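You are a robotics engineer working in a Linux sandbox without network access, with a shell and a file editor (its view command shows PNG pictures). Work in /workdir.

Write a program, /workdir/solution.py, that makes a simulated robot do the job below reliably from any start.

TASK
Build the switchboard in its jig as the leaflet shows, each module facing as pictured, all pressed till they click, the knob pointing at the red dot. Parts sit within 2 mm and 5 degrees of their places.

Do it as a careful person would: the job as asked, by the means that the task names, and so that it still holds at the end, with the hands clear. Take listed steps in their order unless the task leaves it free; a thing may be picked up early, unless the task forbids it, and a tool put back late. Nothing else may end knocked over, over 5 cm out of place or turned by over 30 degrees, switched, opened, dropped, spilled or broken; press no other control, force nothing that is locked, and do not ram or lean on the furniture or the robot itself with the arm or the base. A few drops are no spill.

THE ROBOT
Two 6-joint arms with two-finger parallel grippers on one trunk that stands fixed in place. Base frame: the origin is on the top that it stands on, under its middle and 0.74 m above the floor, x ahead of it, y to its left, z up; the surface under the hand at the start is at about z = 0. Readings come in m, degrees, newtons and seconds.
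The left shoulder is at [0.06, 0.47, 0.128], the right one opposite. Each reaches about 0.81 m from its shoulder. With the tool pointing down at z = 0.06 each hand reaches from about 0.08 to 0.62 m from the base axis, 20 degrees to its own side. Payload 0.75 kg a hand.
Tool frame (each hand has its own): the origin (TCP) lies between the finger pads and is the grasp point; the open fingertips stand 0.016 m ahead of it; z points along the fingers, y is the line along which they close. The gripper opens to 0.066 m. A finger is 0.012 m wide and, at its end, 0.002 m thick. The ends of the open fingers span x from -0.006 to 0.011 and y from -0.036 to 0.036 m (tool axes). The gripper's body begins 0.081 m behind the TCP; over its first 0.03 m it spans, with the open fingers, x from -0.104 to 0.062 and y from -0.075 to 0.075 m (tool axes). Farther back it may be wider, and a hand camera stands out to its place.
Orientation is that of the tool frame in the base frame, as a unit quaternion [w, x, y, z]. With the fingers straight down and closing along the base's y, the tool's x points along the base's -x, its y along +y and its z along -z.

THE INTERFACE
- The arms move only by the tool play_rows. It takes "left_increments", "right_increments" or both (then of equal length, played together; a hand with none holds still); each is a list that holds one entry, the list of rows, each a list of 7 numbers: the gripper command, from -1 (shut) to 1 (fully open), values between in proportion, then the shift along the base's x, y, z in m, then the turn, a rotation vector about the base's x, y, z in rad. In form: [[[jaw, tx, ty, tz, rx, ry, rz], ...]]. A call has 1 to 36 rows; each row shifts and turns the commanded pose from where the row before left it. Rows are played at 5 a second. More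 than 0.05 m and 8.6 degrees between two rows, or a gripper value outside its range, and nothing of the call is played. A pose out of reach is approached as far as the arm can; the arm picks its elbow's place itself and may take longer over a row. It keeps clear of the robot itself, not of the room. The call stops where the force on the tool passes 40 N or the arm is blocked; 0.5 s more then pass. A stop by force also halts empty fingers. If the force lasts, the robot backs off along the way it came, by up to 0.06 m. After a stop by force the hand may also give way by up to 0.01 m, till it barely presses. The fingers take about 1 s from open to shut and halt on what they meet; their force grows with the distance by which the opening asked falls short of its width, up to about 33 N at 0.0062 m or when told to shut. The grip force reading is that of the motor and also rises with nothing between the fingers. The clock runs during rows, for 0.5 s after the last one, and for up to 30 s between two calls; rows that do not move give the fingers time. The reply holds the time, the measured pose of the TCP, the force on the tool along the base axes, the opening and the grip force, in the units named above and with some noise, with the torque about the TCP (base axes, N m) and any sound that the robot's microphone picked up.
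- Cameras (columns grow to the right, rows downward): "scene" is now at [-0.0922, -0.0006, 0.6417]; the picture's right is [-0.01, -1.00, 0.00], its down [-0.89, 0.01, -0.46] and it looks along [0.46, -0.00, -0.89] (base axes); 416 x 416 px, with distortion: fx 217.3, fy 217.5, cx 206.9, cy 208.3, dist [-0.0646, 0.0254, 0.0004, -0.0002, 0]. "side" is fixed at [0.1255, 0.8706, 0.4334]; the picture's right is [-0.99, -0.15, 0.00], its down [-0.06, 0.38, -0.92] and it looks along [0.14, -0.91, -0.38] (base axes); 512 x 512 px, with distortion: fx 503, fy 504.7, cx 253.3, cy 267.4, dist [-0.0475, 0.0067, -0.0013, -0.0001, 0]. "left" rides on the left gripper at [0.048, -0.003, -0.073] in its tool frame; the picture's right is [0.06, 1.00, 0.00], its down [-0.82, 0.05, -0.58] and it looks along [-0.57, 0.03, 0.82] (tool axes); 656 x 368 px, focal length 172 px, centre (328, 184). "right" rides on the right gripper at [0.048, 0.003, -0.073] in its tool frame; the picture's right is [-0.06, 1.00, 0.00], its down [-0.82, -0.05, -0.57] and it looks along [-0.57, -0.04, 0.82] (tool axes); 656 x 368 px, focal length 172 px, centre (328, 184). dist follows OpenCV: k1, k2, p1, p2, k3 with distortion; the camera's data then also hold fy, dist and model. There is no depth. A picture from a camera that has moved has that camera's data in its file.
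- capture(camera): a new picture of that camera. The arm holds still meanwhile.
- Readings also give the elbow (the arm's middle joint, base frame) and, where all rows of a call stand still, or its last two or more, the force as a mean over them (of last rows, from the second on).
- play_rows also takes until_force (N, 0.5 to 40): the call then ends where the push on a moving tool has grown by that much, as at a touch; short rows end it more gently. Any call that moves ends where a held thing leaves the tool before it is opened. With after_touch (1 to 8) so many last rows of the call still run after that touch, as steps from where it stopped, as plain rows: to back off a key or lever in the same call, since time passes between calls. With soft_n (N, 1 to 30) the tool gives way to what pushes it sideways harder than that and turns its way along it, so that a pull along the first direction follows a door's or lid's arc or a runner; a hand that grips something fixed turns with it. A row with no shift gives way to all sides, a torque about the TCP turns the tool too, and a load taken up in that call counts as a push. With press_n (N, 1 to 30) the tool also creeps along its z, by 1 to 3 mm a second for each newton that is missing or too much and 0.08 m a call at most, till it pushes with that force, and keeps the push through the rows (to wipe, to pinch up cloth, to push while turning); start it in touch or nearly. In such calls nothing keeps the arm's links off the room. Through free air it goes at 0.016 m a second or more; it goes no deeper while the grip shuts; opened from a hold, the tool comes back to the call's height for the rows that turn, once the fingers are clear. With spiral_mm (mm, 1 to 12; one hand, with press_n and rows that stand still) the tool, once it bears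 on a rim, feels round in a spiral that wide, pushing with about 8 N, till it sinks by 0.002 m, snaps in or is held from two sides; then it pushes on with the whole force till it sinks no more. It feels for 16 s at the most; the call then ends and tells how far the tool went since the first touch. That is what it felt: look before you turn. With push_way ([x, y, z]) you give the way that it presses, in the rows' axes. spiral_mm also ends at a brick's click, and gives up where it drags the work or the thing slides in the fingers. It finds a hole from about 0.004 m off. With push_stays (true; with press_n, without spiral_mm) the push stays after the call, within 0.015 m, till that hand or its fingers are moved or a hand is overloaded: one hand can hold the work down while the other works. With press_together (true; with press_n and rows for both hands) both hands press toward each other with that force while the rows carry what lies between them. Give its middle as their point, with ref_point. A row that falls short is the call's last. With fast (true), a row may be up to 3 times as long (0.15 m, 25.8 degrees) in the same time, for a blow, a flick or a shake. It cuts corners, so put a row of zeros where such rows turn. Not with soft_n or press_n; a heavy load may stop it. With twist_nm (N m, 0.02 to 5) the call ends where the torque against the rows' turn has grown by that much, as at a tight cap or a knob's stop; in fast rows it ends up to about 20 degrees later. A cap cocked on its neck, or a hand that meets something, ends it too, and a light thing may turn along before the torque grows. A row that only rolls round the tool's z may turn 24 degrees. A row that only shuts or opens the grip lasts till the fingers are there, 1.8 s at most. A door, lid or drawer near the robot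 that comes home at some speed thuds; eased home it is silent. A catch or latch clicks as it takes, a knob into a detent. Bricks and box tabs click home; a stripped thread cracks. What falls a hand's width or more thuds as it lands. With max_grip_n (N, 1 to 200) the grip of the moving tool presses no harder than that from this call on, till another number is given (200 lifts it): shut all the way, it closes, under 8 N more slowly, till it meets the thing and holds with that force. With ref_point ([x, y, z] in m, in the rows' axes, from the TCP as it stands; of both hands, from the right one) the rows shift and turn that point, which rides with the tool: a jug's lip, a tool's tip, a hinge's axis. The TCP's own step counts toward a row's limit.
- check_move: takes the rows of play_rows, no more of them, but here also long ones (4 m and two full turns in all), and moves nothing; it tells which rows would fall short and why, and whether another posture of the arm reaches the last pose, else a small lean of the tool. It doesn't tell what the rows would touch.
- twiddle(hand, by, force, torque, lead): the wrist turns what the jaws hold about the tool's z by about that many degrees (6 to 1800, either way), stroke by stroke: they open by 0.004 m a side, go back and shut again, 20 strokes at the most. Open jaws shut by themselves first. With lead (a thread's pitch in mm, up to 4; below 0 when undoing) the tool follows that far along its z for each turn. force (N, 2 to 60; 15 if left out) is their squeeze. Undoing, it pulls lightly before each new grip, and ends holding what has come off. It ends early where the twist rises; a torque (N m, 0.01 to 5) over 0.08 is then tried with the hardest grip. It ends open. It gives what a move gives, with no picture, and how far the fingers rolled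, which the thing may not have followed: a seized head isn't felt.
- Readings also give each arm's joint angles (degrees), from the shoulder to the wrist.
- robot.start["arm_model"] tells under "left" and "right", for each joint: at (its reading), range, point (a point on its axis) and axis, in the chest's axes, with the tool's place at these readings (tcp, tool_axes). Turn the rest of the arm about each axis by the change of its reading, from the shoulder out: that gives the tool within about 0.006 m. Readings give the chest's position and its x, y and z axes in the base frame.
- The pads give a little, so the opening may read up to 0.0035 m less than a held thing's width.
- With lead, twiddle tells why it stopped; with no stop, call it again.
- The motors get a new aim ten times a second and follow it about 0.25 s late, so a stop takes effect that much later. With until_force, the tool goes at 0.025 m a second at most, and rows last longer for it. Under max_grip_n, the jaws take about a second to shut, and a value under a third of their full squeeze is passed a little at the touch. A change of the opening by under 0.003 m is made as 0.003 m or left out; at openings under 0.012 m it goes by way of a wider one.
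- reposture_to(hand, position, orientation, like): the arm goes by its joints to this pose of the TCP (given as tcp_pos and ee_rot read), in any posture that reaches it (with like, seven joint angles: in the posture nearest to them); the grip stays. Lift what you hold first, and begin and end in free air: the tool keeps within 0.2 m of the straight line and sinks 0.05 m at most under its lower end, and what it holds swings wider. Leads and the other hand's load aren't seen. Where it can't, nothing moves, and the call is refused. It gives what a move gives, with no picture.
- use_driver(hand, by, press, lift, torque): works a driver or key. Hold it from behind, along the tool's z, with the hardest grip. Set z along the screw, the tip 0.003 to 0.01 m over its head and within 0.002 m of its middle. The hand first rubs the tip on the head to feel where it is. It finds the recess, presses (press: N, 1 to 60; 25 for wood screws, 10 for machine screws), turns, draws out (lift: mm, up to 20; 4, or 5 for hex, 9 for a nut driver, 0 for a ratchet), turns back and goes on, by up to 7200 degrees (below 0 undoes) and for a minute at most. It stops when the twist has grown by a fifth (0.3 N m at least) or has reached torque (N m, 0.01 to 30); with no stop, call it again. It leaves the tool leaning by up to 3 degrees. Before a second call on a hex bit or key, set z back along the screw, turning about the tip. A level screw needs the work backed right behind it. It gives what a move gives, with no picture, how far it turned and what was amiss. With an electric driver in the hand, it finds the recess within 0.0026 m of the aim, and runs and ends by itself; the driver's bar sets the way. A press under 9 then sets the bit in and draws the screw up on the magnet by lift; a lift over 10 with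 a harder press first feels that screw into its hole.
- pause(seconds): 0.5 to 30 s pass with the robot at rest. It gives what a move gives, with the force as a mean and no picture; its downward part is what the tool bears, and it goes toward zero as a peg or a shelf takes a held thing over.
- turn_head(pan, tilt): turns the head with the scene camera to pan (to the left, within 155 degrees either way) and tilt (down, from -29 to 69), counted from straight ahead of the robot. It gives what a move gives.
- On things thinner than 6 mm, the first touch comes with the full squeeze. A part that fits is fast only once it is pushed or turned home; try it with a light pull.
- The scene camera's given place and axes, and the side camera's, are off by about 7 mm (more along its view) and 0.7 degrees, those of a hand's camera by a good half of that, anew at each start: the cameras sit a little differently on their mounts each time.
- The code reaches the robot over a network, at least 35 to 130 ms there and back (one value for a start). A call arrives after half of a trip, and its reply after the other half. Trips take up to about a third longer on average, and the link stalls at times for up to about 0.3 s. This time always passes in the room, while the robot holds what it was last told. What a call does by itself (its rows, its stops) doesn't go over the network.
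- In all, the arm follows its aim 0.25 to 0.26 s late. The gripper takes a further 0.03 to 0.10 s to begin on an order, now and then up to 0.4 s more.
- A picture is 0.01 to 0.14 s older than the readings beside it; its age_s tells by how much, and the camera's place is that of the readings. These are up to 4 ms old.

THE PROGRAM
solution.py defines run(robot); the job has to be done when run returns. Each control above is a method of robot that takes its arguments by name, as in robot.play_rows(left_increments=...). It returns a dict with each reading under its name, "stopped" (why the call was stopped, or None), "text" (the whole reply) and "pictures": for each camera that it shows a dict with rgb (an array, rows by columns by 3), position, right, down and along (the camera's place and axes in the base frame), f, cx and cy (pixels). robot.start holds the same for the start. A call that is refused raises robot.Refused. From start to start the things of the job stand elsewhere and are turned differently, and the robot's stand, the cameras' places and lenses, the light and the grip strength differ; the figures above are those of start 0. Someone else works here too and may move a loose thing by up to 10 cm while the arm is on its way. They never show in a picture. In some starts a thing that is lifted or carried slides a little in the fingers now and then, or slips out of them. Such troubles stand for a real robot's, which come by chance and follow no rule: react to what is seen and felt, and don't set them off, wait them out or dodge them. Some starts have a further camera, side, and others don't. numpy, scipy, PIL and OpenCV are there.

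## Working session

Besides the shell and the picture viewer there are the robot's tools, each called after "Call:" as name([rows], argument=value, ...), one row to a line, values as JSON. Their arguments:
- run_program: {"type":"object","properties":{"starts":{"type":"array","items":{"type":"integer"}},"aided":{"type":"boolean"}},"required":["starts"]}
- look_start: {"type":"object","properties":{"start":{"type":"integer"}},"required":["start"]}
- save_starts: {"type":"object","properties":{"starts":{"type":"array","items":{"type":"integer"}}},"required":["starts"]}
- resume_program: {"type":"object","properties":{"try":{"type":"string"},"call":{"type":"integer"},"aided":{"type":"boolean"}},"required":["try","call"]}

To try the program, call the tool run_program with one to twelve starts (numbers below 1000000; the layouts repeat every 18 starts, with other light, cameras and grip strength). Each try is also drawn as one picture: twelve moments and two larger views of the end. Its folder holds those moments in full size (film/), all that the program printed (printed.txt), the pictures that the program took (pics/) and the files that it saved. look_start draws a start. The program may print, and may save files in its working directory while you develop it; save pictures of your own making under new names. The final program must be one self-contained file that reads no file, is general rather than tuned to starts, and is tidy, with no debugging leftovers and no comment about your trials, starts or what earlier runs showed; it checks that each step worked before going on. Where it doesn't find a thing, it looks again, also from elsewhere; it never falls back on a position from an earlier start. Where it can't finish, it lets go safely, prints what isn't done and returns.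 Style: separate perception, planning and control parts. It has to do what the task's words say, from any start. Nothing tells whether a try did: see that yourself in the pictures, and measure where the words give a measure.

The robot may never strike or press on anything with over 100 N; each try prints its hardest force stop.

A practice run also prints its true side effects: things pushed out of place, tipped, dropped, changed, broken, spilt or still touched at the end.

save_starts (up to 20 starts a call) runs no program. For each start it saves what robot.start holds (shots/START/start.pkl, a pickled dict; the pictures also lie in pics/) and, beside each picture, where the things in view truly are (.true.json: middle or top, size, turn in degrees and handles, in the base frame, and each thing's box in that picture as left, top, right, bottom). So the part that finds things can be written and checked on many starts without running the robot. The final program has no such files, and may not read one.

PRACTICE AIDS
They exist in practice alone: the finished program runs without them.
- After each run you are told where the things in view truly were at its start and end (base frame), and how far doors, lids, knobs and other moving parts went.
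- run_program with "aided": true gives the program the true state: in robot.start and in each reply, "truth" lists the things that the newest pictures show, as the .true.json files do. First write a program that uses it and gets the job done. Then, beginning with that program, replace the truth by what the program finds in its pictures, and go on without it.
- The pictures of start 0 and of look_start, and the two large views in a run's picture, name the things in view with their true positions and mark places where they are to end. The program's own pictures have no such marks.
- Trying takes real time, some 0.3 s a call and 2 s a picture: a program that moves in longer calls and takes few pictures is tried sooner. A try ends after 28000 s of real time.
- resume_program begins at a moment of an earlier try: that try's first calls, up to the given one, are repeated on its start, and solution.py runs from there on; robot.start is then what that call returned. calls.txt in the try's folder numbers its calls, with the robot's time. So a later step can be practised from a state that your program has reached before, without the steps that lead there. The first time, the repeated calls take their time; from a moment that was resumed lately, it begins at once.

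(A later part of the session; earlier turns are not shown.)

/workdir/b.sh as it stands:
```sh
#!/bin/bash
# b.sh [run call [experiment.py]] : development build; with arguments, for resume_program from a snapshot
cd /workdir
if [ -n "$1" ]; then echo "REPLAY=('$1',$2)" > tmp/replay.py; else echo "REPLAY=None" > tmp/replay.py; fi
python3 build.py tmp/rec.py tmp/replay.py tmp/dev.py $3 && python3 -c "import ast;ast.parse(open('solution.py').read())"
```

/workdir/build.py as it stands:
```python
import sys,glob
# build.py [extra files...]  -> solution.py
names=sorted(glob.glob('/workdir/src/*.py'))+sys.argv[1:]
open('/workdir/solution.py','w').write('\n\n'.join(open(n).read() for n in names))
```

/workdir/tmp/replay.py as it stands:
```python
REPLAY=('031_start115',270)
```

```bash
cd /workdir && cat src/g1_planning.py
```

```text
# ======================================================================================
# Planning: the room to move in
# ======================================================================================

EASY_REACH, LEAST_STEADY_ELBOW, AMPLE_ROOM = 0.585, 50 * DEG, 40 * MM
DOWN, CAMERA = np.diag([-1.0, 1.0, -1.0]), (46, 0, -84)

# The robot refuses to bring a hand, by its readings, nearer than a berth to the core (radius, height) of its base.
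BASE_CORE, BASE_BERTH = np.array([80, 62]) * MM, 38 * MM


def hand_balls(opening):
    """Balls (x, y, z, radius) in the tool frame round the fingers, and round the rest of the hand."""
    half = opening / 2 / MM
    finger = [(0.5, 1, 14, 3), (6.5, 1, 14, 3), (-1, 3, 8, 5), (6.5, 3, 8, 5), (-3, 5.5, 0, 7), (7, 5.5, 0, 7),
              (-5, 9, -12, 10), (7, 9, -12, 10), (0, 12, -26, 18)]
    fingers = [(x, side * (half + y), z, radius) for x, y, z, radius in finger for side in (1, -1)]
    body = [(0, side * (half + 18), -50, 25) for side in (1, -1)] + [(0, y, -92, 30) for y in (-55, -20, 20, 55)]
    body += [(*CAMERA, 26), (-50, 0, -102, 28), (-85, 0, -102, 30), (0, 0, -140, 48), (0, 0, -195, 48)]
    return np.array(fingers) * MM, np.array(body) * MM


def part_balls(shape, frame):
    """Balls that fill a part's box closely enough that no other part fits between them."""
    axes = [np.linspace(-half, half, 2 + int(half / (15 * MM))) for half in shape.half]
    points = np.stack(np.meshgrid(*axes), axis=-1).reshape(-1, 3) + shape.centre
    return np.c_[carry(frame, points), np.full(len(points), 6 * MM)]


def place_balls(frames, balls):
    return balls[:, :3] @ np.swapaxes(frames[:, :3, :3], 1, 2) + frames[:, None, :3, 3]


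def gap(centres, radii, prisms):
    """For each row of balls, its least distance from the prisms, up to ample room."""
    gaps = np.full(centres.shape[:2], AMPLE_ROOM)
    radii = np.broadcast_to(radii, gaps.shape)
    for prism in prisms:
        low, high = prism.corners.min(0) - AMPLE_ROOM, prism.corners.max(0) + AMPLE_ROOM
        near = centres[..., 2] - radii < high[2]
        for axis in (0, 1):
            near &= (centres[..., axis] - radii < high[axis]) & (centres[..., axis] + radii > low[axis])
        gaps[near] = np.minimum(gaps[near], prism.distance(centres[near]) - radii[near])
    return gaps.min(axis=1)


def cheapest(options):
    """Of tuples that begin with a cost, the rest of the cheapest one; None if none is possible."""
    cost, *rest = min(options, key=lambda option: option[0], default=(np.inf,))
    return rest if np.isfinite(cost) else None


def strain(margins):
    """The cost of coming near the ends of the joints' ranges; infinite beyond them."""
    ease = np.array([3, 8, 8, 8, 8, 8]) * DEG
    return np.where(margins.min(axis=-1) > 0, np.exp(-np.abs(margins) / ease).sum(axis=-1), np.inf)


def unsteadiness(joints):
    """The cost of doing fine work with a nearly straight elbow."""
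    return np.exp((LEAST_STEADY_ELBOW - joints[..., 2]) / (8 * DEG))


def obliqueness(tools):
    """The cost of doing fine work with a leaning tool."""
    lean = np.linalg.norm(tools[..., :2, 2], axis=-1)
    return 2.3 * lean + 8 * np.maximum(lean - 0.3, 0)


def row_path(model, corners):
    """Joints, a row apart, through some corners: rounded, and gentle at both ends."""
    fine = np.vstack([np.linspace(a, b, 12, endpoint=False) for a, b in zip(corners, corners[1:])] + [corners[-1]])
    tools = model.tool(fine)
    steps = difference(tools[1:], tools[:-1])
    rows = np.maximum(np.linalg.norm(steps[:, :3], axis=1) / (38 * MM), np.linalg.norm(steps[:, 3:], axis=1) / (7.5 * DEG))
    clock = np.r_[0, np.cumsum(rows)]
    ticks = np.linspace(0, clock[-1], int(clock[-1]) + 2)
    path = np.stack([np.interp(ticks, clock, joint) for joint in fine.T], axis=1)
    path = np.vstack([path[:1], path, path[-1:], path[-1:]])
    return (path[:-2] + path[1:-1] + path[2:]) / 3


class Room:
    """The room that an arm has among prisms; only its fingers and load may come near the touchable ones."""

    def __init__(self, arm, prisms, touchable=()):
        self.arm, self.prisms, self.touchable = arm, list(prisms), list(touchable)

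    def raised(self, tools, rise):
        """Tool poses lifted by so much, and drawn in where they would leave the arm's reach."""
        chain = self.arm.chain
        tools = shifted(tools, np.multiply.outer(rise, Z))
        wrist = tools[..., :3, 3] - chain.hand * tools[..., :3, 2] - chain.shoulder
        level = wrist * (1, 1, 0)
        excess = np.linalg.norm(level, axis=-1) - np.sqrt(np.maximum(EASY_REACH ** 2 - wrist[..., 2] ** 2, 0))
        return shifted(tools, -np.clip(excess, 0, rise)[..., None] * unit(level))

    def clearance(self, joints, opening, load=None):
        """For an array of joints, how far the hand, its load and the forearm stay from everything."""
        tools, shoulder = self.arm.model.tool(joints), self.arm.model.shoulder
        fingers, body = hand_balls(opening)
        from_base = self._from_base(joints, np.vstack([fingers, body]))
        fingers = fingers if load is None else np.vstack([fingers, load])
        upper, fore, _ = self.arm.chain.links(joints)
        forearm = shoulder + upper[:, None] + np.linspace(0.2, 0.8, 4)[:, None] * fore[:, None]
        hand = place_balls(tools, body)
        share = np.clip(np.einsum("nbi,ni->nb", hand - shoulder, upper) / self.arm.chain.upper ** 2, 0, 1)
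        from_upper_arm = np.linalg.norm(hand - shoulder - share[..., None] * upper[:, None], axis=2) - 35 * MM
        return np.min([from_base, gap(place_balls(tools, fingers), fingers[:, 3], self.prisms),
                       gap(hand, body[:, 3], self.prisms + self.touchable), gap(forearm, 45 * MM, self.prisms),
                       (np.minimum(hand[..., 2], from_upper_arm) - body[:, 3]).min(axis=1)], axis=0)

    def _from_base(self, joints, balls):
        """For an array of joints, how much nearer to its base the robot would let the hand's balls come."""
        x, y, z = (place_balls(self.arm.chain.forward(joints), balls) - self.arm.chain.shoulder * (1, 1, 0)).T
        beyond = np.maximum(np.stack([np.hypot(x, y), z], axis=-1) - BASE_CORE, 0)
        return (np.linalg.norm(beyond, axis=-1).T - balls[:, 3]).min(axis=1) - BASE_BERTH

    def cost(self, tools, opening, margin=0.0):
        """How awkward and how cramped each of an array of tool poses is; infinite if impossible."""
        joints = self.arm.model.joints(tools)
        cost = strain(self.arm.chain.margins(joints))
        for barred in self.arm.barred:
            cost += 3 * np.exp(-np.sum(((joints - barred) / (12 * DEG)) ** 2, axis=-1))
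        possible = np.isfinite(cost)
        if possible.any():
            room = self.clearance(joints[possible], opening) - margin
            cost[possible] += np.where(room > 0, 2 * np.exp(-np.abs(room) / (7 * MM)), np.inf)
        return cost

    def route(self, goal, opening, load=None):
        """The joints, row by row, of a short and clear way to a tool pose; None if there is none."""
        chain, model, ends = self.arm.chain, self.arm.model, np.array([self.arm.tool, goal])
        first, last = self.arm.joints, model.joints(goal)
        least_room = min(2 * MM, self.clearance(np.array([first, last]), opening, load).min() - 2 * MM)
        best, best_cost = None, np.inf
        for height in (0.0, 0.085, 0.12, 0.16, 0.22, 0.3):
            lifted = self.raised(ends, np.maximum(height - ends[:, 2, 3], 0))
            high = model.joints(lifted)
            middle = model.tool(high.mean(axis=0))
            inward = lifted[:, :3, 3].mean(axis=0) - middle[:3, 3]
            outward = unit((middle[:3, 3] - chain.shoulder) * (1, 1, 0))
            for detour in (0 * inward, inward, inward - 0.08 * outward, 0.08 * outward):
                corners = np.array([first, high[0], model.joints(shifted(middle, detour)), high[1], last])
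                corners[1:-1] = np.clip(corners[1:-1], chain.lowest, chain.highest)
                path = row_path(model, corners)
                between = np.vstack([path, (path[1:] + path[:-1]) / 2])
                tools = model.tool(between)
                low = np.vstack([hand_balls(opening)[0]] + ([] if load is None else [load]))
                over_table = (place_balls(tools, low)[..., 2] - low[:, 3]).min(axis=1)
                room = np.minimum(self.clearance(between, opening, load), over_table)
                cost = len(path) + 12 * np.sum(np.exp(-np.minimum(room, AMPLE_ROOM) / (7 * MM)))
                if room.min() > least_room and cost < best_cost:
                    best, best_cost = path, cost
            if best is not None and best_cost < 1.3 * len(best):
                break
        return best


def downward_rotations(leans, step):
    """Tool rotations that point down or lean any way by these angles, headings a step apart; all in degrees."""
    headings = spin(2, np.arange(0, 360, step) * DEG)
    tilts = [0 * X] + [heading @ X * lean * DEG for lean in leans for heading in headings]
    return (turn(tilts)[:, None] @ headings @ DOWN).reshape(-1, 3, 3)


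def touching(points, rotations):
    """The tool poses with these rotations whose fingertips meet a level face at the points."""
    lowest_corners = pose(np.outer(np.sign(rotations[:, 2, 0].round(3)), 4.9 * MM * X))
    return pose(points, rotations) @ lowest_corners @ inverse(PINCH)


def look_pose(rooms, place):
    """The arm and tool pose from which a place on the table is best seen; None if it cannot be."""
    rotations = downward_rotations((15, 30, 45), 30)
    distances = np.repeat([0.07, 0.1, 0.14], len(rotations))
    tools = pose(place, np.tile(rotations, (3, 1, 1))) @ pose(-0.025 * X - np.outer(distances, Z))
    poorness = 12 * distances + 1.3 * np.linalg.norm(tools[:, :2, 2], axis=1)
    options = []
    for room in rooms:
        arm = room.arm
        travel = np.abs(arm.model.joints(tools) - arm.joints).max(axis=1)
        cost = room.cost(tools, FULL_OPENING, 5 * MM) + poorness + 0.15 * travel + 0.4 * arm.parked
        options.append((cost.min(), arm, tools[cost.argmin()]))
    return cheapest(options)


def calibration_poses(room, jig):
    """Tool poses, as unlike each other as may be, from which an arm's camera sees the jig."""
    heading = spin(2, np.arctan2(*(jig[:3, 3] - room.arm.chain.shoulder)[1::-1]))
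    poses = []
    for out, aside, height, yaw, roll, pitch in (
            (-0.05, 0, 0.15, 0, 0, 0), (-0.08, 0, 0.13, 0, 0, -25), (-0.06, 0.04, 0.13, 0, -25, 0),
            (-0.03, 0.03, 0.11, 80, 0, 0), (-0.06, -0.04, 0.13, -30, 25, 0), (-0.04, -0.03, 0.12, -80, 0, 0),
            (-0.01, 0, 0.10, -150, 0, -10)):
        rotation = heading @ turn(np.array([roll, pitch, 0]) * DEG) @ spin(2, yaw * DEG) @ DOWN
        options = np.array([pose(jig[:3, 3] + heading @ (out - back, aside, height + up) + ahead * X, rotation)
                            for ahead in (0, 0.04, 0.08) for back, up in ((0, 0), (0.03, 0), (0.06, 0), (0.03, 0.04), (0.1, 0.02))])
        poses.extend(options[room.cost(options, FULL_OPENING, 20 * MM) < 1.5][:1])
    return poses


# ======================================================================================
# Planning: how to hold each part, and the moves that take it to its seat
# ======================================================================================

STANDOFF, LIFT, CARRYING_HEIGHT, NEARLY_SHUT = 60 * MM, 40 * MM, 85 * MM, 4 * MM
REGRASP_COST = 1.2
SEAT_TURNS = {"pilot": (0, np.pi), "plate": (0, np.pi)}


class Grasp:
    """A tool pose in a part's frame, and the turns of the part in its seat for which it will do.

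    In a rough grasp the part's pose is not well known, so it can only be put down and looked at again.
    """

    def __init__(self, tool, width, opening, seat_turns=(), rough=False):
        self.tool, self.width, self.opening, self.seat_turns, self.rough = tool, width, opening, seat_turns, rough

    def as_taken(self, tool):
        """This grasp when made with the tool at another pose: the fingers square and centre the part."""
        pinch = self.tool @ PINCH
        slip = difference(inverse(pinch) @ tool @ PINCH, np.eye(4)) * (1, 0, 1, 0, 1, 0)
        return Grasp(pinch @ moved(np.eye(4), slip) @ inverse(PINCH), self.width, self.opening, self.seat_turns, self.rough)


def pinches(point, closing, leans, width, opening, seat_turns=()):
    """Grasps with the fingertips by a point (mm), closing along y as turned by closing, leaning about that line."""
    grasps = []
    for lean in leans:
        for flip in (0, np.pi):
            rotation = closing @ spin(1, lean * DEG) @ spin(2, flip) @ DOWN
            tool = pose(np.multiply(point, MM) + 1.5 * MM * rotation[:, 2], rotation) @ inverse(PINCH)
            grasps.append(Grasp(tool, width * MM, opening * MM, seat_turns if abs(lean) < 40 else ()))
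    return grasps


@cache
def grasps_for(kind):
    along_x, along_y, along_z = spin(2, np.pi / 2), np.eye(3), spin(0, np.pi / 2)
    slight = (0, 15, -15)
    steep = tuple(side * lean for lean in (31, 38, 46, 53, 60, 88, 128, 140) for side in (1, -1)) + (180,)
    slanted = (0, 20, -20, 35, -35, 50, -50)
    if kind == "grid":
        end, rail = (GRID_SIZE[0] - 8 * PITCH + DIVIDER) / 2, (GRID_SIZE[1] - SLOT_DEPTH) / 2
        by_dividers = pinches((-PITCH / 2, 0, 4.5), along_x, slight + slanted[3:], PITCH + DIVIDER, 44, (0,))
        seeing_past_it = [grasp for grasp in by_dividers if abs(carry(grasp.tool, np.multiply(CAMERA, MM))[1]) > 30 * MM]
        return (seeing_past_it
                + [grasp for x in span(GRID_SIZE[0] - end) for grasp in pinches((x, 0, 4.5), along_x, slanted, end, 30)]
                + [grasp for y in span(GRID_SIZE[1] - rail) for grasp in pinches((PITCH, y, 4.5), along_y, slanted, rail, 36)])
    if kind == "plate":
        end, rail = np.subtract(PLATE_SIZE[:2], PLATE_WINDOW) / 2
        return ([grasp for x, seat_turn in ((8, 0), (-8, np.pi)) for y in span(PLATE_SIZE[1] - rail)
                 for grasp in pinches((x, y, 6.8), along_y, slight + (25, -25) + slanted[3:], rail, 40, (seat_turn,))]
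                + [grasp for x in span(PLATE_SIZE[0] - end) for grasp in pinches((x, 0, 4.5), along_x, slanted, end, 36)])
    if kind == "knob":
        return ([grasp for yaw in np.arange(0, 180, 30) * DEG
                 for grasp in pinches((0, 0, 7.0), spin(2, yaw), slight + slanted[3:], KNOB_WIDTH, 45, (0,))]
                + pinches((0, 0, KNOB_HEIGHT / 2), along_y, steep, KNOB_WIDTH, 45))
    width, seat_turns = NARROW if kind in NARROW_KINDS else WIDE, SEAT_TURNS.get(kind, (0,))
    grasps = (pinches((0, 0, 24.5), along_y, slight, MODULE_LENGTH, 58, seat_turns)
              + pinches((0, 0, 22.5), along_y, steep, MODULE_LENGTH, 58, seat_turns)
              + pinches((0, 0, 22.5), along_x, slight + steep, width, width + 13))
    endways = [side * 90 + lean for side in (1, -1) for lean in slanted]
    return grasps + (pinches((0, 0, 16.2), along_z, endways, 32.4, 48) if width == NARROW else [])
< truncated lines 267-271 >
...rt.kind):
        pinch = part.frame @ grasp.tool @ PINCH
        for skew, roll in product((0, 10, -10, 18, -18), (0, 12, -12)):
            askew = moved(pinch, np.r_[0, 0, 0, skew * DEG * Z]) @ pose(rotation=spin(0, roll * DEG))
            across = 2 * np.abs(carry(inverse(askew) @ part.frame, part.shape.corners)[:, 1]).max()
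            opening = min(across + 12 * MM, FULL_OPENING)
            if askew[2, 2] < -0.4 and opening > across + 5 * MM and askew[2, 3] > abs(askew[2, 1]) * opening / 2 + 3 * MM:
                tool = inverse(part.frame) @ askew @ inverse(PINCH)
                yield Grasp(tool, grasp.width, opening, rough=True), abs(skew) / 40 + abs(roll) / 20


def grasp_as_held(kind, tool):
    """The grasp for a tool pose seen in a part's frame; it will not do for seating if far from all planned ones."""
    grasps = grasps_for(kind)
    slips = [difference(tool @ PINCH, grasp.tool @ PINCH) / np.repeat([5 * MM, 16 * DEG], 3) for grasp in grasps]
    nearest = int(np.argmin(np.linalg.norm(slips, axis=1)))
    planned = grasps[nearest]
    return Grasp(tool, planned.width, planned.opening, planned.seat_turns if length(slips[nearest]) < 1.2 else ())


class MovePlanner:
    """Finds the cheapest chain of moves from where a part is to its seat, by way of free places."""

    def __init__(self, bench, part, seat):
        self.bench, self.part, self.seat = bench, part, seat
        self.rooms = [bench.room(arm, part) for arm in bench.arms]
        self.choices = [(room, grasp) for room in self.rooms for grasp in grasps_for(part.kind)]

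    def first_grasp(self):
        """The arm and the grasp to pick the part up with, or None."""
        rooms = dict(zip(self.rooms, self._rooms_at_part()))
        picking = [self._handling(rooms[room], grasp, self.part.frame[None])[0] for room, grasp in self.choices]
        return next(((room.arm, grasp) for (room, grasp), _ in self._search(np.array(picking))), None)

    def rough_grasp(self):
        """An arm and a grasp that will do to move the part elsewhere, or None."""
        options = [(self._handling(room, grasp, self.part.frame[None])[0] + extra, room.arm, grasp)
                   for (grasp, extra), room in product(rough_grasps(self.part), self._rooms_at_part())]
        return cheapest(options)

    def slide(self):
        """An arm, its pose on top of a small part and a shift along the table to where it can be taken; or None."""
        if self.part.shape.radius > SMALL or self.bench.on_board(self.part):
            return None
        shifts = np.array([spin(2, way * DEG) @ X * far for far in (0.035, 0.06, 0.09) for way in range(0, 360, 20)])
        balls = part_balls(self.part.shape, self.part.frame)
        gaps = np.array([gap(balls[:, :3] + share * shifts[:, None], balls[:, 3], self.rooms[0].prisms)
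                         for share in np.linspace(0, 1, 7)])
        ends = shifted(self.part.frame, shifts)
        off_table = np.linalg.norm(self.part.middle + shifts[:, None] - self.bench.places, axis=2).min(axis=1)
        taking = np.min([self._handling(*choice, ends) for choice in self.choices], axis=0)
        taking += 5 * np.linalg.norm(shifts, axis=1) + 20 * off_table
        taking[gaps.min(axis=0) < np.minimum(gaps[0], 5 * MM) - 1 * MM] = np.inf
        top = np.r_[self.part.middle[:2], self.part.hull.corners[:, 2].max()]
        tools, options = touching(top, downward_rotations((12, 24, 35, 45), 15)), []
        for room in self.rooms:
            setting = room.cost(tools, NEARLY_SHUT) + room.cost(room.raised(tools, LIFT), NEARLY_SHUT)
            setting += 0.3 * obliqueness(tools)
            best = np.argsort(setting)[:60]
            for index in np.argsort(taking)[:12]:
                cost = setting[best] + sum(room.cost(shifted(tools[best], share * shifts[index]), NEARLY_SHUT)
                                           for share in (0.5, 1)) / 2
                options.append((cost.min() + taking[index], room.arm, tools[best[cost.argmin()]], shifts[index]))
        return cheapest(options)

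    def destination(self, arm, grasp):
        """Where an arm should take the part that it holds so: the seat, a resting pose, or None."""
        self.choices.append((self.bench.room(arm, self.part), grasp))
        picking = np.r_[np.full(len(self.choices) - 1, np.inf), 0]
        found = [target for _, target in self._search(picking)]
        self.choices.pop()
        return found[0] if found else None

    def resting_pose(self, arm, grasp):
        """A handy pose in which an arm can put the part that it holds so back on the same side, or None."""
        frames, detours = self._stops([rest_of(self.part.frame)], 90)
        cost = self._handling(self.bench.room(arm, self.part), grasp, frames) + detours
        cost += np.min([np.minimum(self._handling(*choice, frames), 10) for choice in self.choices], axis=0)
        return frames[cost.argmin()] if np.isfinite(cost).any() else None

    def _rooms_at_part(self):
        return [self.bench.room(arm, self.part, at_board=self.bench.on_board(self.part)) for arm in self.bench.arms]

    def _search(self, picking):
        """The best first choice and its target, in a list that is empty if there is none."""
        seating, seats = zip(*(self._seating(room.arm, grasp) for room, grasp in self.choices))
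        best, best_cost = [], np.inf
        stages = (((), 0, REGRASP_COST + 0.3), (("upright",), 45, 2 * REGRASP_COST + 1.0),
                  (("upright", "left side", "right side"), 70, np.inf))
        for rests, count, good_enough in stages:
            to_go, targets = np.array(seating), list(seats)
            if rests:
                frames, detours = self._stops(rests if self.part.shape.radius < SMALL else rests[:1], count)
                useful = np.isfinite(np.minimum(picking, seating)) | (len(rests) > 1)
                handling = np.array([self._handling(*choice, frames) if wanted else np.full(len(frames), np.inf)
                                     for choice, wanted in zip(self.choices, useful)])
                for _ in range(3 if len(frames) else 0):
                    by_stop = handling + detours + REGRASP_COST + (handling + to_go[:, None]).min(axis=0)
                    for index in np.flatnonzero(by_stop.min(axis=1) < to_go):
                        to_go[index], targets[index] = by_stop[index].min(), frames[by_stop[index].argmin()]
            index = np.argmin(picking + to_go)
            if picking[index] + to_go[index] < best_cost:
                best, best_cost = [(self.choices[index], targets[index])], picking[index] + to_go[index]
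            if best_cost < good_enough:
                break
        return best

    def _stops(self, rests, count):
        """Resting poses at the free places that are least out of the way, and the cost of each detour."""
        places, prisms = self.bench.places, self.rooms[0].prisms
        free = gap(places[:, None] + 0.02 * Z, min(self.part.shape.half[:2]) + 30 * MM, prisms) > 0
        detours = (np.linalg.norm(places - self.seat[:3, 3], axis=1)
                   + 0.5 * np.linalg.norm(places - self.part.frame[:3, 3], axis=1))
        yaws = np.arange(0, 360, 30) * DEG
        chosen = np.flatnonzero(free)[np.argsort(detours[free])[:count]]
        frames = np.array([resting(self.part.kind, rest, places[index], yaws) for index in chosen for rest in rests])
        frames, balls = frames.reshape(-1, 4, 4), part_balls(self.part.shape, np.eye(4))
        clear = gap(place_balls(frames, balls), balls[:, 3], prisms) > 15 * MM
        return frames[clear], np.repeat(detours[chosen], len(rests) * len(yaws))[clear]

    @staticmethod
    def _handling(room, grasp, frames):
        """The cost of picking up or putting down a part at each of these poses."""
        tools = frames @ grasp.tool
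        cost = np.where(tools[:, 2, 2] < -np.cos(62 * DEG), 0.25 * (1 + tools[:, 2, 2]), np.inf)
        for share, poses in ((0.6, tools), (0.2, tools @ pose(-STANDOFF * Z)), (0.2, room.raised(tools, LIFT))):
            possible = np.isfinite(cost)
            if possible.any():
                cost[possible] += share * room.cost(poses[possible], grasp.opening)
        return cost

    def _seating(self, arm, grasp):
        """The cost of seating the part with a grasp, and the part's pose in its seat."""
        options = [(np.inf, None)]
        for seat_turn in grasp.seat_turns:
            room, seat = self.bench.room(arm, self.part, at_board=True), self.seat @ flat_pose(0, 0, 0, seat_turn)
            tool = seat @ grasp.tool
            above = room.cost(room.raised(tool, CARRYING_HEIGHT - seat[2, 3])[None], grasp.opening)[0]
            if np.isfinite(above):
                entering = ENTRIES[self.part.kind].best_way(room, seat, grasp)[0]
                options.append((0.3 * above + 0.7 * entering + obliqueness(tool), seat))
        return min(options, key=lambda option: option[0])


# ======================================================================================
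# Planning: the order of the job, and how each part is led into its seat
# ======================================================================================

GRID_TOP = RAIL_TOP + GRID_SIZE[2]
MODULE_SEAT = GRID_TOP - BODY_HEIGHT
STEPS = [("grid", 0.0, RAIL_TOP), ("pilot", -3.5 * PITCH, MODULE_SEAT), ("rocker", -2.5 * PITCH, MODULE_SEAT),
         ("rocker", -1.5 * PITCH, MODULE_SEAT), ("rocker", -0.5 * PITCH, MODULE_SEAT),
         ("regulator", PITCH, MODULE_SEAT), ("outlet", 3 * PITCH, MODULE_SEAT), ("plate", 0.0, GRID_TOP),
         ("knob", PITCH, MODULE_SEAT + MODULE_HEIGHT + 0.5)]


class Entry:
    """A way into a seat, one corner first: that corner dips in well clear, slides home and guides the rest.

    Each key gives, in mm, how far the corner is clear in x and in y and how deep under the rim it is,
    and what share of the rise the opposite edges still have in x and in y. The first keys lie in free air.
    """

    FREE_KEYS = 4

    def __init__(self, size, rim, least_depth, rise, keys, sides=(1, -1), is_window=False, scatter=1.2):
        self.size, self.rim, self.rise, self.is_window = np.array(size), rim, np.array(rise), is_window
        self.least_depth = least_depth
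        self.aim_offsets = MM * np.array([(0, 0, 0), (0, 0, -1.5), (scatter, 0, -1), (-scatter, 0, -1),
                                          (0, scatter, 0), (0, -scatter, 0)])
        steps = list(keys[:self.FREE_KEYS])
        for key in keys[self.FREE_KEYS:]:
            change = np.abs(np.subtract(key, steps[-1])) * np.r_[1, 1, 0.7, rise]
            steps.extend(np.linspace(steps[-1], key, int(change.max() / 1.3) + 2)[1:])
        self.ways = {corner: np.array([self._pose(np.array(key), np.array(corner)) for key in steps])
                     for corner in product(sides, (1, -1))}

    def _pose(self, key, corner):
        slope = key[3:] * self.rise / self.size * corner
        rotation, low = turn([-slope[1], slope[0], 0]), np.r_[self.size / 2 * corner, 0]
        clear = key[:2] * corner * (1 if self.is_window else -1)
        return pose((low + np.r_[clear, self.rim - key[2]] - rotation @ low) * MM, rotation)

    def has_entered(self, frame):
        """Whether a part at this pose in its seat's frame is in line with the seat and under its rim."""
        offset = difference(frame, np.eye(4))
        return length(offset[:2]) < 3.5 * MM and length(offset[3:]) < 10 * DEG and offset[2] < (self.rim - self.least_depth) * MM

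    def best_way(self, room, seat, grasp):
        """The cost of the least awkward way in, and the part's poses along it in its seat's frame.

        A part held to one side goes in with its other side first.
        """
        ways = [way for (_, side), way in self.ways.items() if side * (grasp.tool @ PINCH)[1, 3] < 20 * MM]
        tools = seat @ np.array([[way[0], way[len(way) // 3 + 1], np.eye(4)] for way in ways]) @ grasp.tool
        cost = room.cost(tools.reshape(-1, 4, 4), grasp.opening).reshape(len(ways), -1).mean(axis=1)
        cost += unsteadiness(room.arm.model.joints(tools)).max(axis=1)
        return cost.min(), ways[cost.argmin()]


# Where a module slides, its tilt changes too, so that the wrist makes that move and not the stiff shoulder.
MODULE_KEYS = [(-1, 3.5, -29, 0.9, 1), (-1, 3.5, -18, 0.9, 1), (-1, 3.5, -11, 0.9, 1), (-1, 3.5, -5.5, 0.9, 1),
               (3.3, 3.5, -2.5, 1, 1), (3.3, 3.5, 2.8, 1, 1), (-3, -3, 3.3, 0.82, 0.75),
               (-3, -3, 7.5, 0.35, 0.35), (-1.5, -1.5, 9.5, 0, 0), (0, 0, 12, 0, 0)]
FRAME_KEYS = [(2, 2.5, -24, 1, 1), (2, 2.5, -14, 1, 1), (2, 2.5, -8, 1, 1), (2, 2.5, -3, 1, 1),
              (2, 2.5, 4, 1, 1), (-2.7, 2.5, 4, 0.4, 1), (-2.7, 2.5, 4.5, 0, 1),
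              (-1, -2.7, 4.5, 0, 0.8), (-0.5, -1.5, 5.5, 0, 0), (0, 0, 6, 0, 0)]
KNOB_KEYS = [(0, 0, depth, 0, 0) for depth in (-22, -13, -9, -6, 5)]
ENTRIES = {
    "grid": Entry(GRID_SIZE[:2], STOP_TOP - RAIL_TOP, 2.0, (7, 8), FRAME_KEYS),
    "plate": Entry(PLATE_WINDOW, MODULE_SEAT + MODULE_HEIGHT - GRID_TOP, 1.0, (7, 7), FRAME_KEYS, is_window=True),
    "knob": Entry((5.6, 5.6), SHAFT_TOP - MODULE_HEIGHT - 0.5, 2.3, (0, 0), KNOB_KEYS, is_window=True, scatter=0.5),
    **{kind: Entry((width - 2 * CAP_OVERHANG, BODY_LENGTH), GRID_TOP - MODULE_SEAT, 5.0, (rise, 5), MODULE_KEYS, sides)
       for kind, width, rise, sides in (("pilot", NARROW, 3.5, (1, -1)), ("rocker", NARROW, 3.5, (1,)),
                                        ("regulator", WIDE, 5, (1,)), ("outlet", WIDE, 5, (1,)))},
}

# The opening of the fingertips that press a part home, and the height at which they meet it, in mm.
# A rocker is pressed over its pivot, where it does not rock.
PRESSES = {"pilot": (4, 32.2), "rocker": (4, 32.4), "regulator": (31, MODULE_HEIGHT), "outlet": (4, MODULE_HEIGHT),
           "plate": (64, PLATE_SIZE[2]), "knob": (4, KNOB_HEIGHT)}


def lies_in(part, seat):
    """Whether a part that is not held has sunk into a seat with all its corners."""
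    shifts = carry(inverse(seat) @ part.frame, part.shape.corners) - part.shape.corners
    return np.abs(shifts[:, :2]).max() < 4.5 * MM and shifts[:, 2].max() < 0.65 * ENTRIES[part.kind].rim * MM


def press_pose(rooms, kind, seat):
    """The arm, its tool pose and its opening for pressing a part home; None if no arm can."""
    opening, height = np.multiply(PRESSES[kind], MM)
    leans = np.repeat([0, 15, -15, 32, -32], 2) * DEG
    tools = seat @ touching(height * Z, spin(1, leans) @ spin(2, np.tile([0, np.pi], 5)) @ DOWN)
    options = []
    for room in rooms:
        joints = room.arm.model.joints(tools)
        cost = (room.cost(tools, opening) + room.cost(room.raised(tools, LIFT), opening) + unsteadiness(joints)
                + obliqueness(tools) + 0.15 * np.abs(joints - room.arm.joints).max(axis=1) + 0.4 * room.arm.parked)
        options.append((cost.min(), room.arm, tools[cost.argmin()], opening))
    return cheapest(options)
```

```bash
cd /workdir && ./b.sh && ls -la solution.py
```

```text
-rw-r--r-- 1 agent agent 129257 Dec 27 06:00 solution.py
```

Call:
run_program(starts=[133])

```text
start 133: the program ran to its end; ended at 770 s after 479 calls; force stops 0; side effects: none; picture: runs/036_start133/film.png
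truly, at the start (base frame, m): module grid middle [0.17, 0.204, 0.005], turned -129.0 degrees; pilot light middle [0.377, -0.432, 0.011], turned -154.0 degrees; rocker switch middle [0.174, -0.065, 0.011], turned 14.0 degrees; rocker switch middle [0.008, -0.333, 0.011], turned -99.0 degrees; rocker switch middle [0.2, -0.181, 0.011], turned 111.0 degrees; fan regulator middle [0.212, -0.355, 0.019], turned -54.0 degrees; outlet module middle [0.31, -0.34, 0.015], turned 9.0 degrees; regulator knob middle [0.378, -0.188, 0.007], turned 84.0 degrees; face plate middle [0.47, 0.24, 0.005], turned -54.0 degrees; switchboard leaflet middle [0.586, -0.166, 0.133], turned -93.0 degrees
truly, at the end (base frame, m): module grid middle [0.288, -0.08, 0.035], turned -90.0 degrees; pilot light middle [0.288, 0.0, 0.038], turned -90.0 degrees; rocker switch middle [0.288, -0.023, 0.039], turned -90.0 degrees; rocker switch middle [0.288, -0.069, 0.039], turned -90.0 degrees; rocker switch middle [0.288, -0.046, 0.039], turned -90.0 degrees; fan regulator middle [0.288, -0.103, 0.041], turned -90.0 degrees; outlet module middle [0.288, -0.149, 0.037], turned -90.0 degrees; regulator knob middle [0.288, -0.103, 0.059], turned -90.0 degrees; face plate middle [0.288, -0.08, 0.045], turned -90.0 degrees; green spool middle [0.399, 0.79, 0.031], turned -180.0 degrees; switchboard leaflet middle [0.586, -0.166, 0.133], turned -93.0 degrees; red spool middle [0.399, 0.84, 0.031], turned -180.0 degrees
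```

```bash
cd /workdir && cat runs/036_start133/printed.txt; grep -E "SLIDE|PICK|PUT|MISHAP|SEAT|SECURED|END" runs/036_start133/dbg.txt | cut -c1-200
```

```text
#47 87s PICK left grid (0.167,0.205,0.000) upright y51 lean 0 w13 
#50 95s PICK left grid (0.172,0.202,-0.000) upright y-128 lean 0 w13 
#58 104s PUT left grid (0.230,0.120,-0.001) upright y180
#67 117s PICK right grid (0.230,0.119,-0.000) upright y180 lean 15 w26 
#76 133s SEAT right grid
#89 152s SECURED grid
#89 152s PICK right pilot (0.365,-0.440,0.010) left side y27 lean 3 w45 
#97 169s PUT right pilot (0.410,-0.224,0.010) left side y-90
#108 190s PICK right pilot (0.413,-0.222,0.008) left side y-90 lean 47 w45 
#116 206s PUT right pilot (0.410,-0.240,0.000) upright y90
#126 224s PICK right pilot (0.414,-0.239,0.000) upright y90 lean 0 w45 
#134 238s SEAT right pilot
#149 259s SECURED pilot
#149 259s PICK right rocker (0.190,-0.062,0.009) right side y14 lean 20 w32 
#157 271s PUT right rocker (0.440,-0.047,0.010) right side y-90
#167 290s PICK right rocker (0.195,-0.166,0.009) right side y111 lean 5 w32 
#175 304s PUT right rocker (0.213,-0.270,0.010) right side y180
#185 322s PICK left rocker (0.441,-0.046,0.008) right side y-90 lean 39 w45 
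#194 338s PUT left rocker (0.410,-0.090,0.000) upright y90
#204 355s PICK right rocker (0.409,-0.092,0.001) upright y90 lean 0 w45 
#213 371s SEAT right rocker
#230 398s SECURED rocker
#230 398s PICK right rocker (0.212,-0.271,0.008) right side y-180 lean 32 w45 
#238 410s PUT right rocker (0.410,-0.120,0.000) upright y-90
#248 427s PICK right rocker (0.412,-0.120,0.000) upright y-91 lean 0 w45 
#256 438s SEAT right rocker
#281 473s SECURED rocker
#281 473s SLIDE right rocker (0.006,-0.350,0.009) right side y-99 [0.045 0.078 0.   ] [-0.612 -0.354 -0.707]
#291 492s PICK right rocker (0.048,-0.277,0.007) right side y-99 lean 21 w32 
#299 505s PUT right rocker (0.410,-0.103,0.010) right side y90
#310 526s PICK right rocker (0.412,-0.100,0.009) right side y90 lean 32 w45 
#319 543s PUT right rocker (0.410,-0.240,0.000) upright y-90
#329 561s PICK right rocker (0.412,-0.240,0.000) upright y-90 lean 0 w45 
#337 571s SEAT right rocker
#355 594s SECURED rocker
#355 594s PICK right regulator (0.213,-0.357,-0.000) upright y-54 lean 0 w45 
#363 605s SEAT right regulator
#380 628s SECURED regulator
#380 628s PICK right outlet (0.312,-0.341,-0.000) upright y9 lean 1 w45 
#388 639s SEAT right outlet
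#404 662s SECURED outlet
#404 662s PICK left plate (0.468,0.241,0.000) upright y126 lean 25 w20 
#413 678s SEAT left plate
#439 718s SECURED plate
#439 718s PICK right knob (0.379,-0.189,0.001) upright y84 lean 1 w25 
#447 730s SEAT right knob
#478 763s SECURED knob
#479 770s END cpu 70s
```

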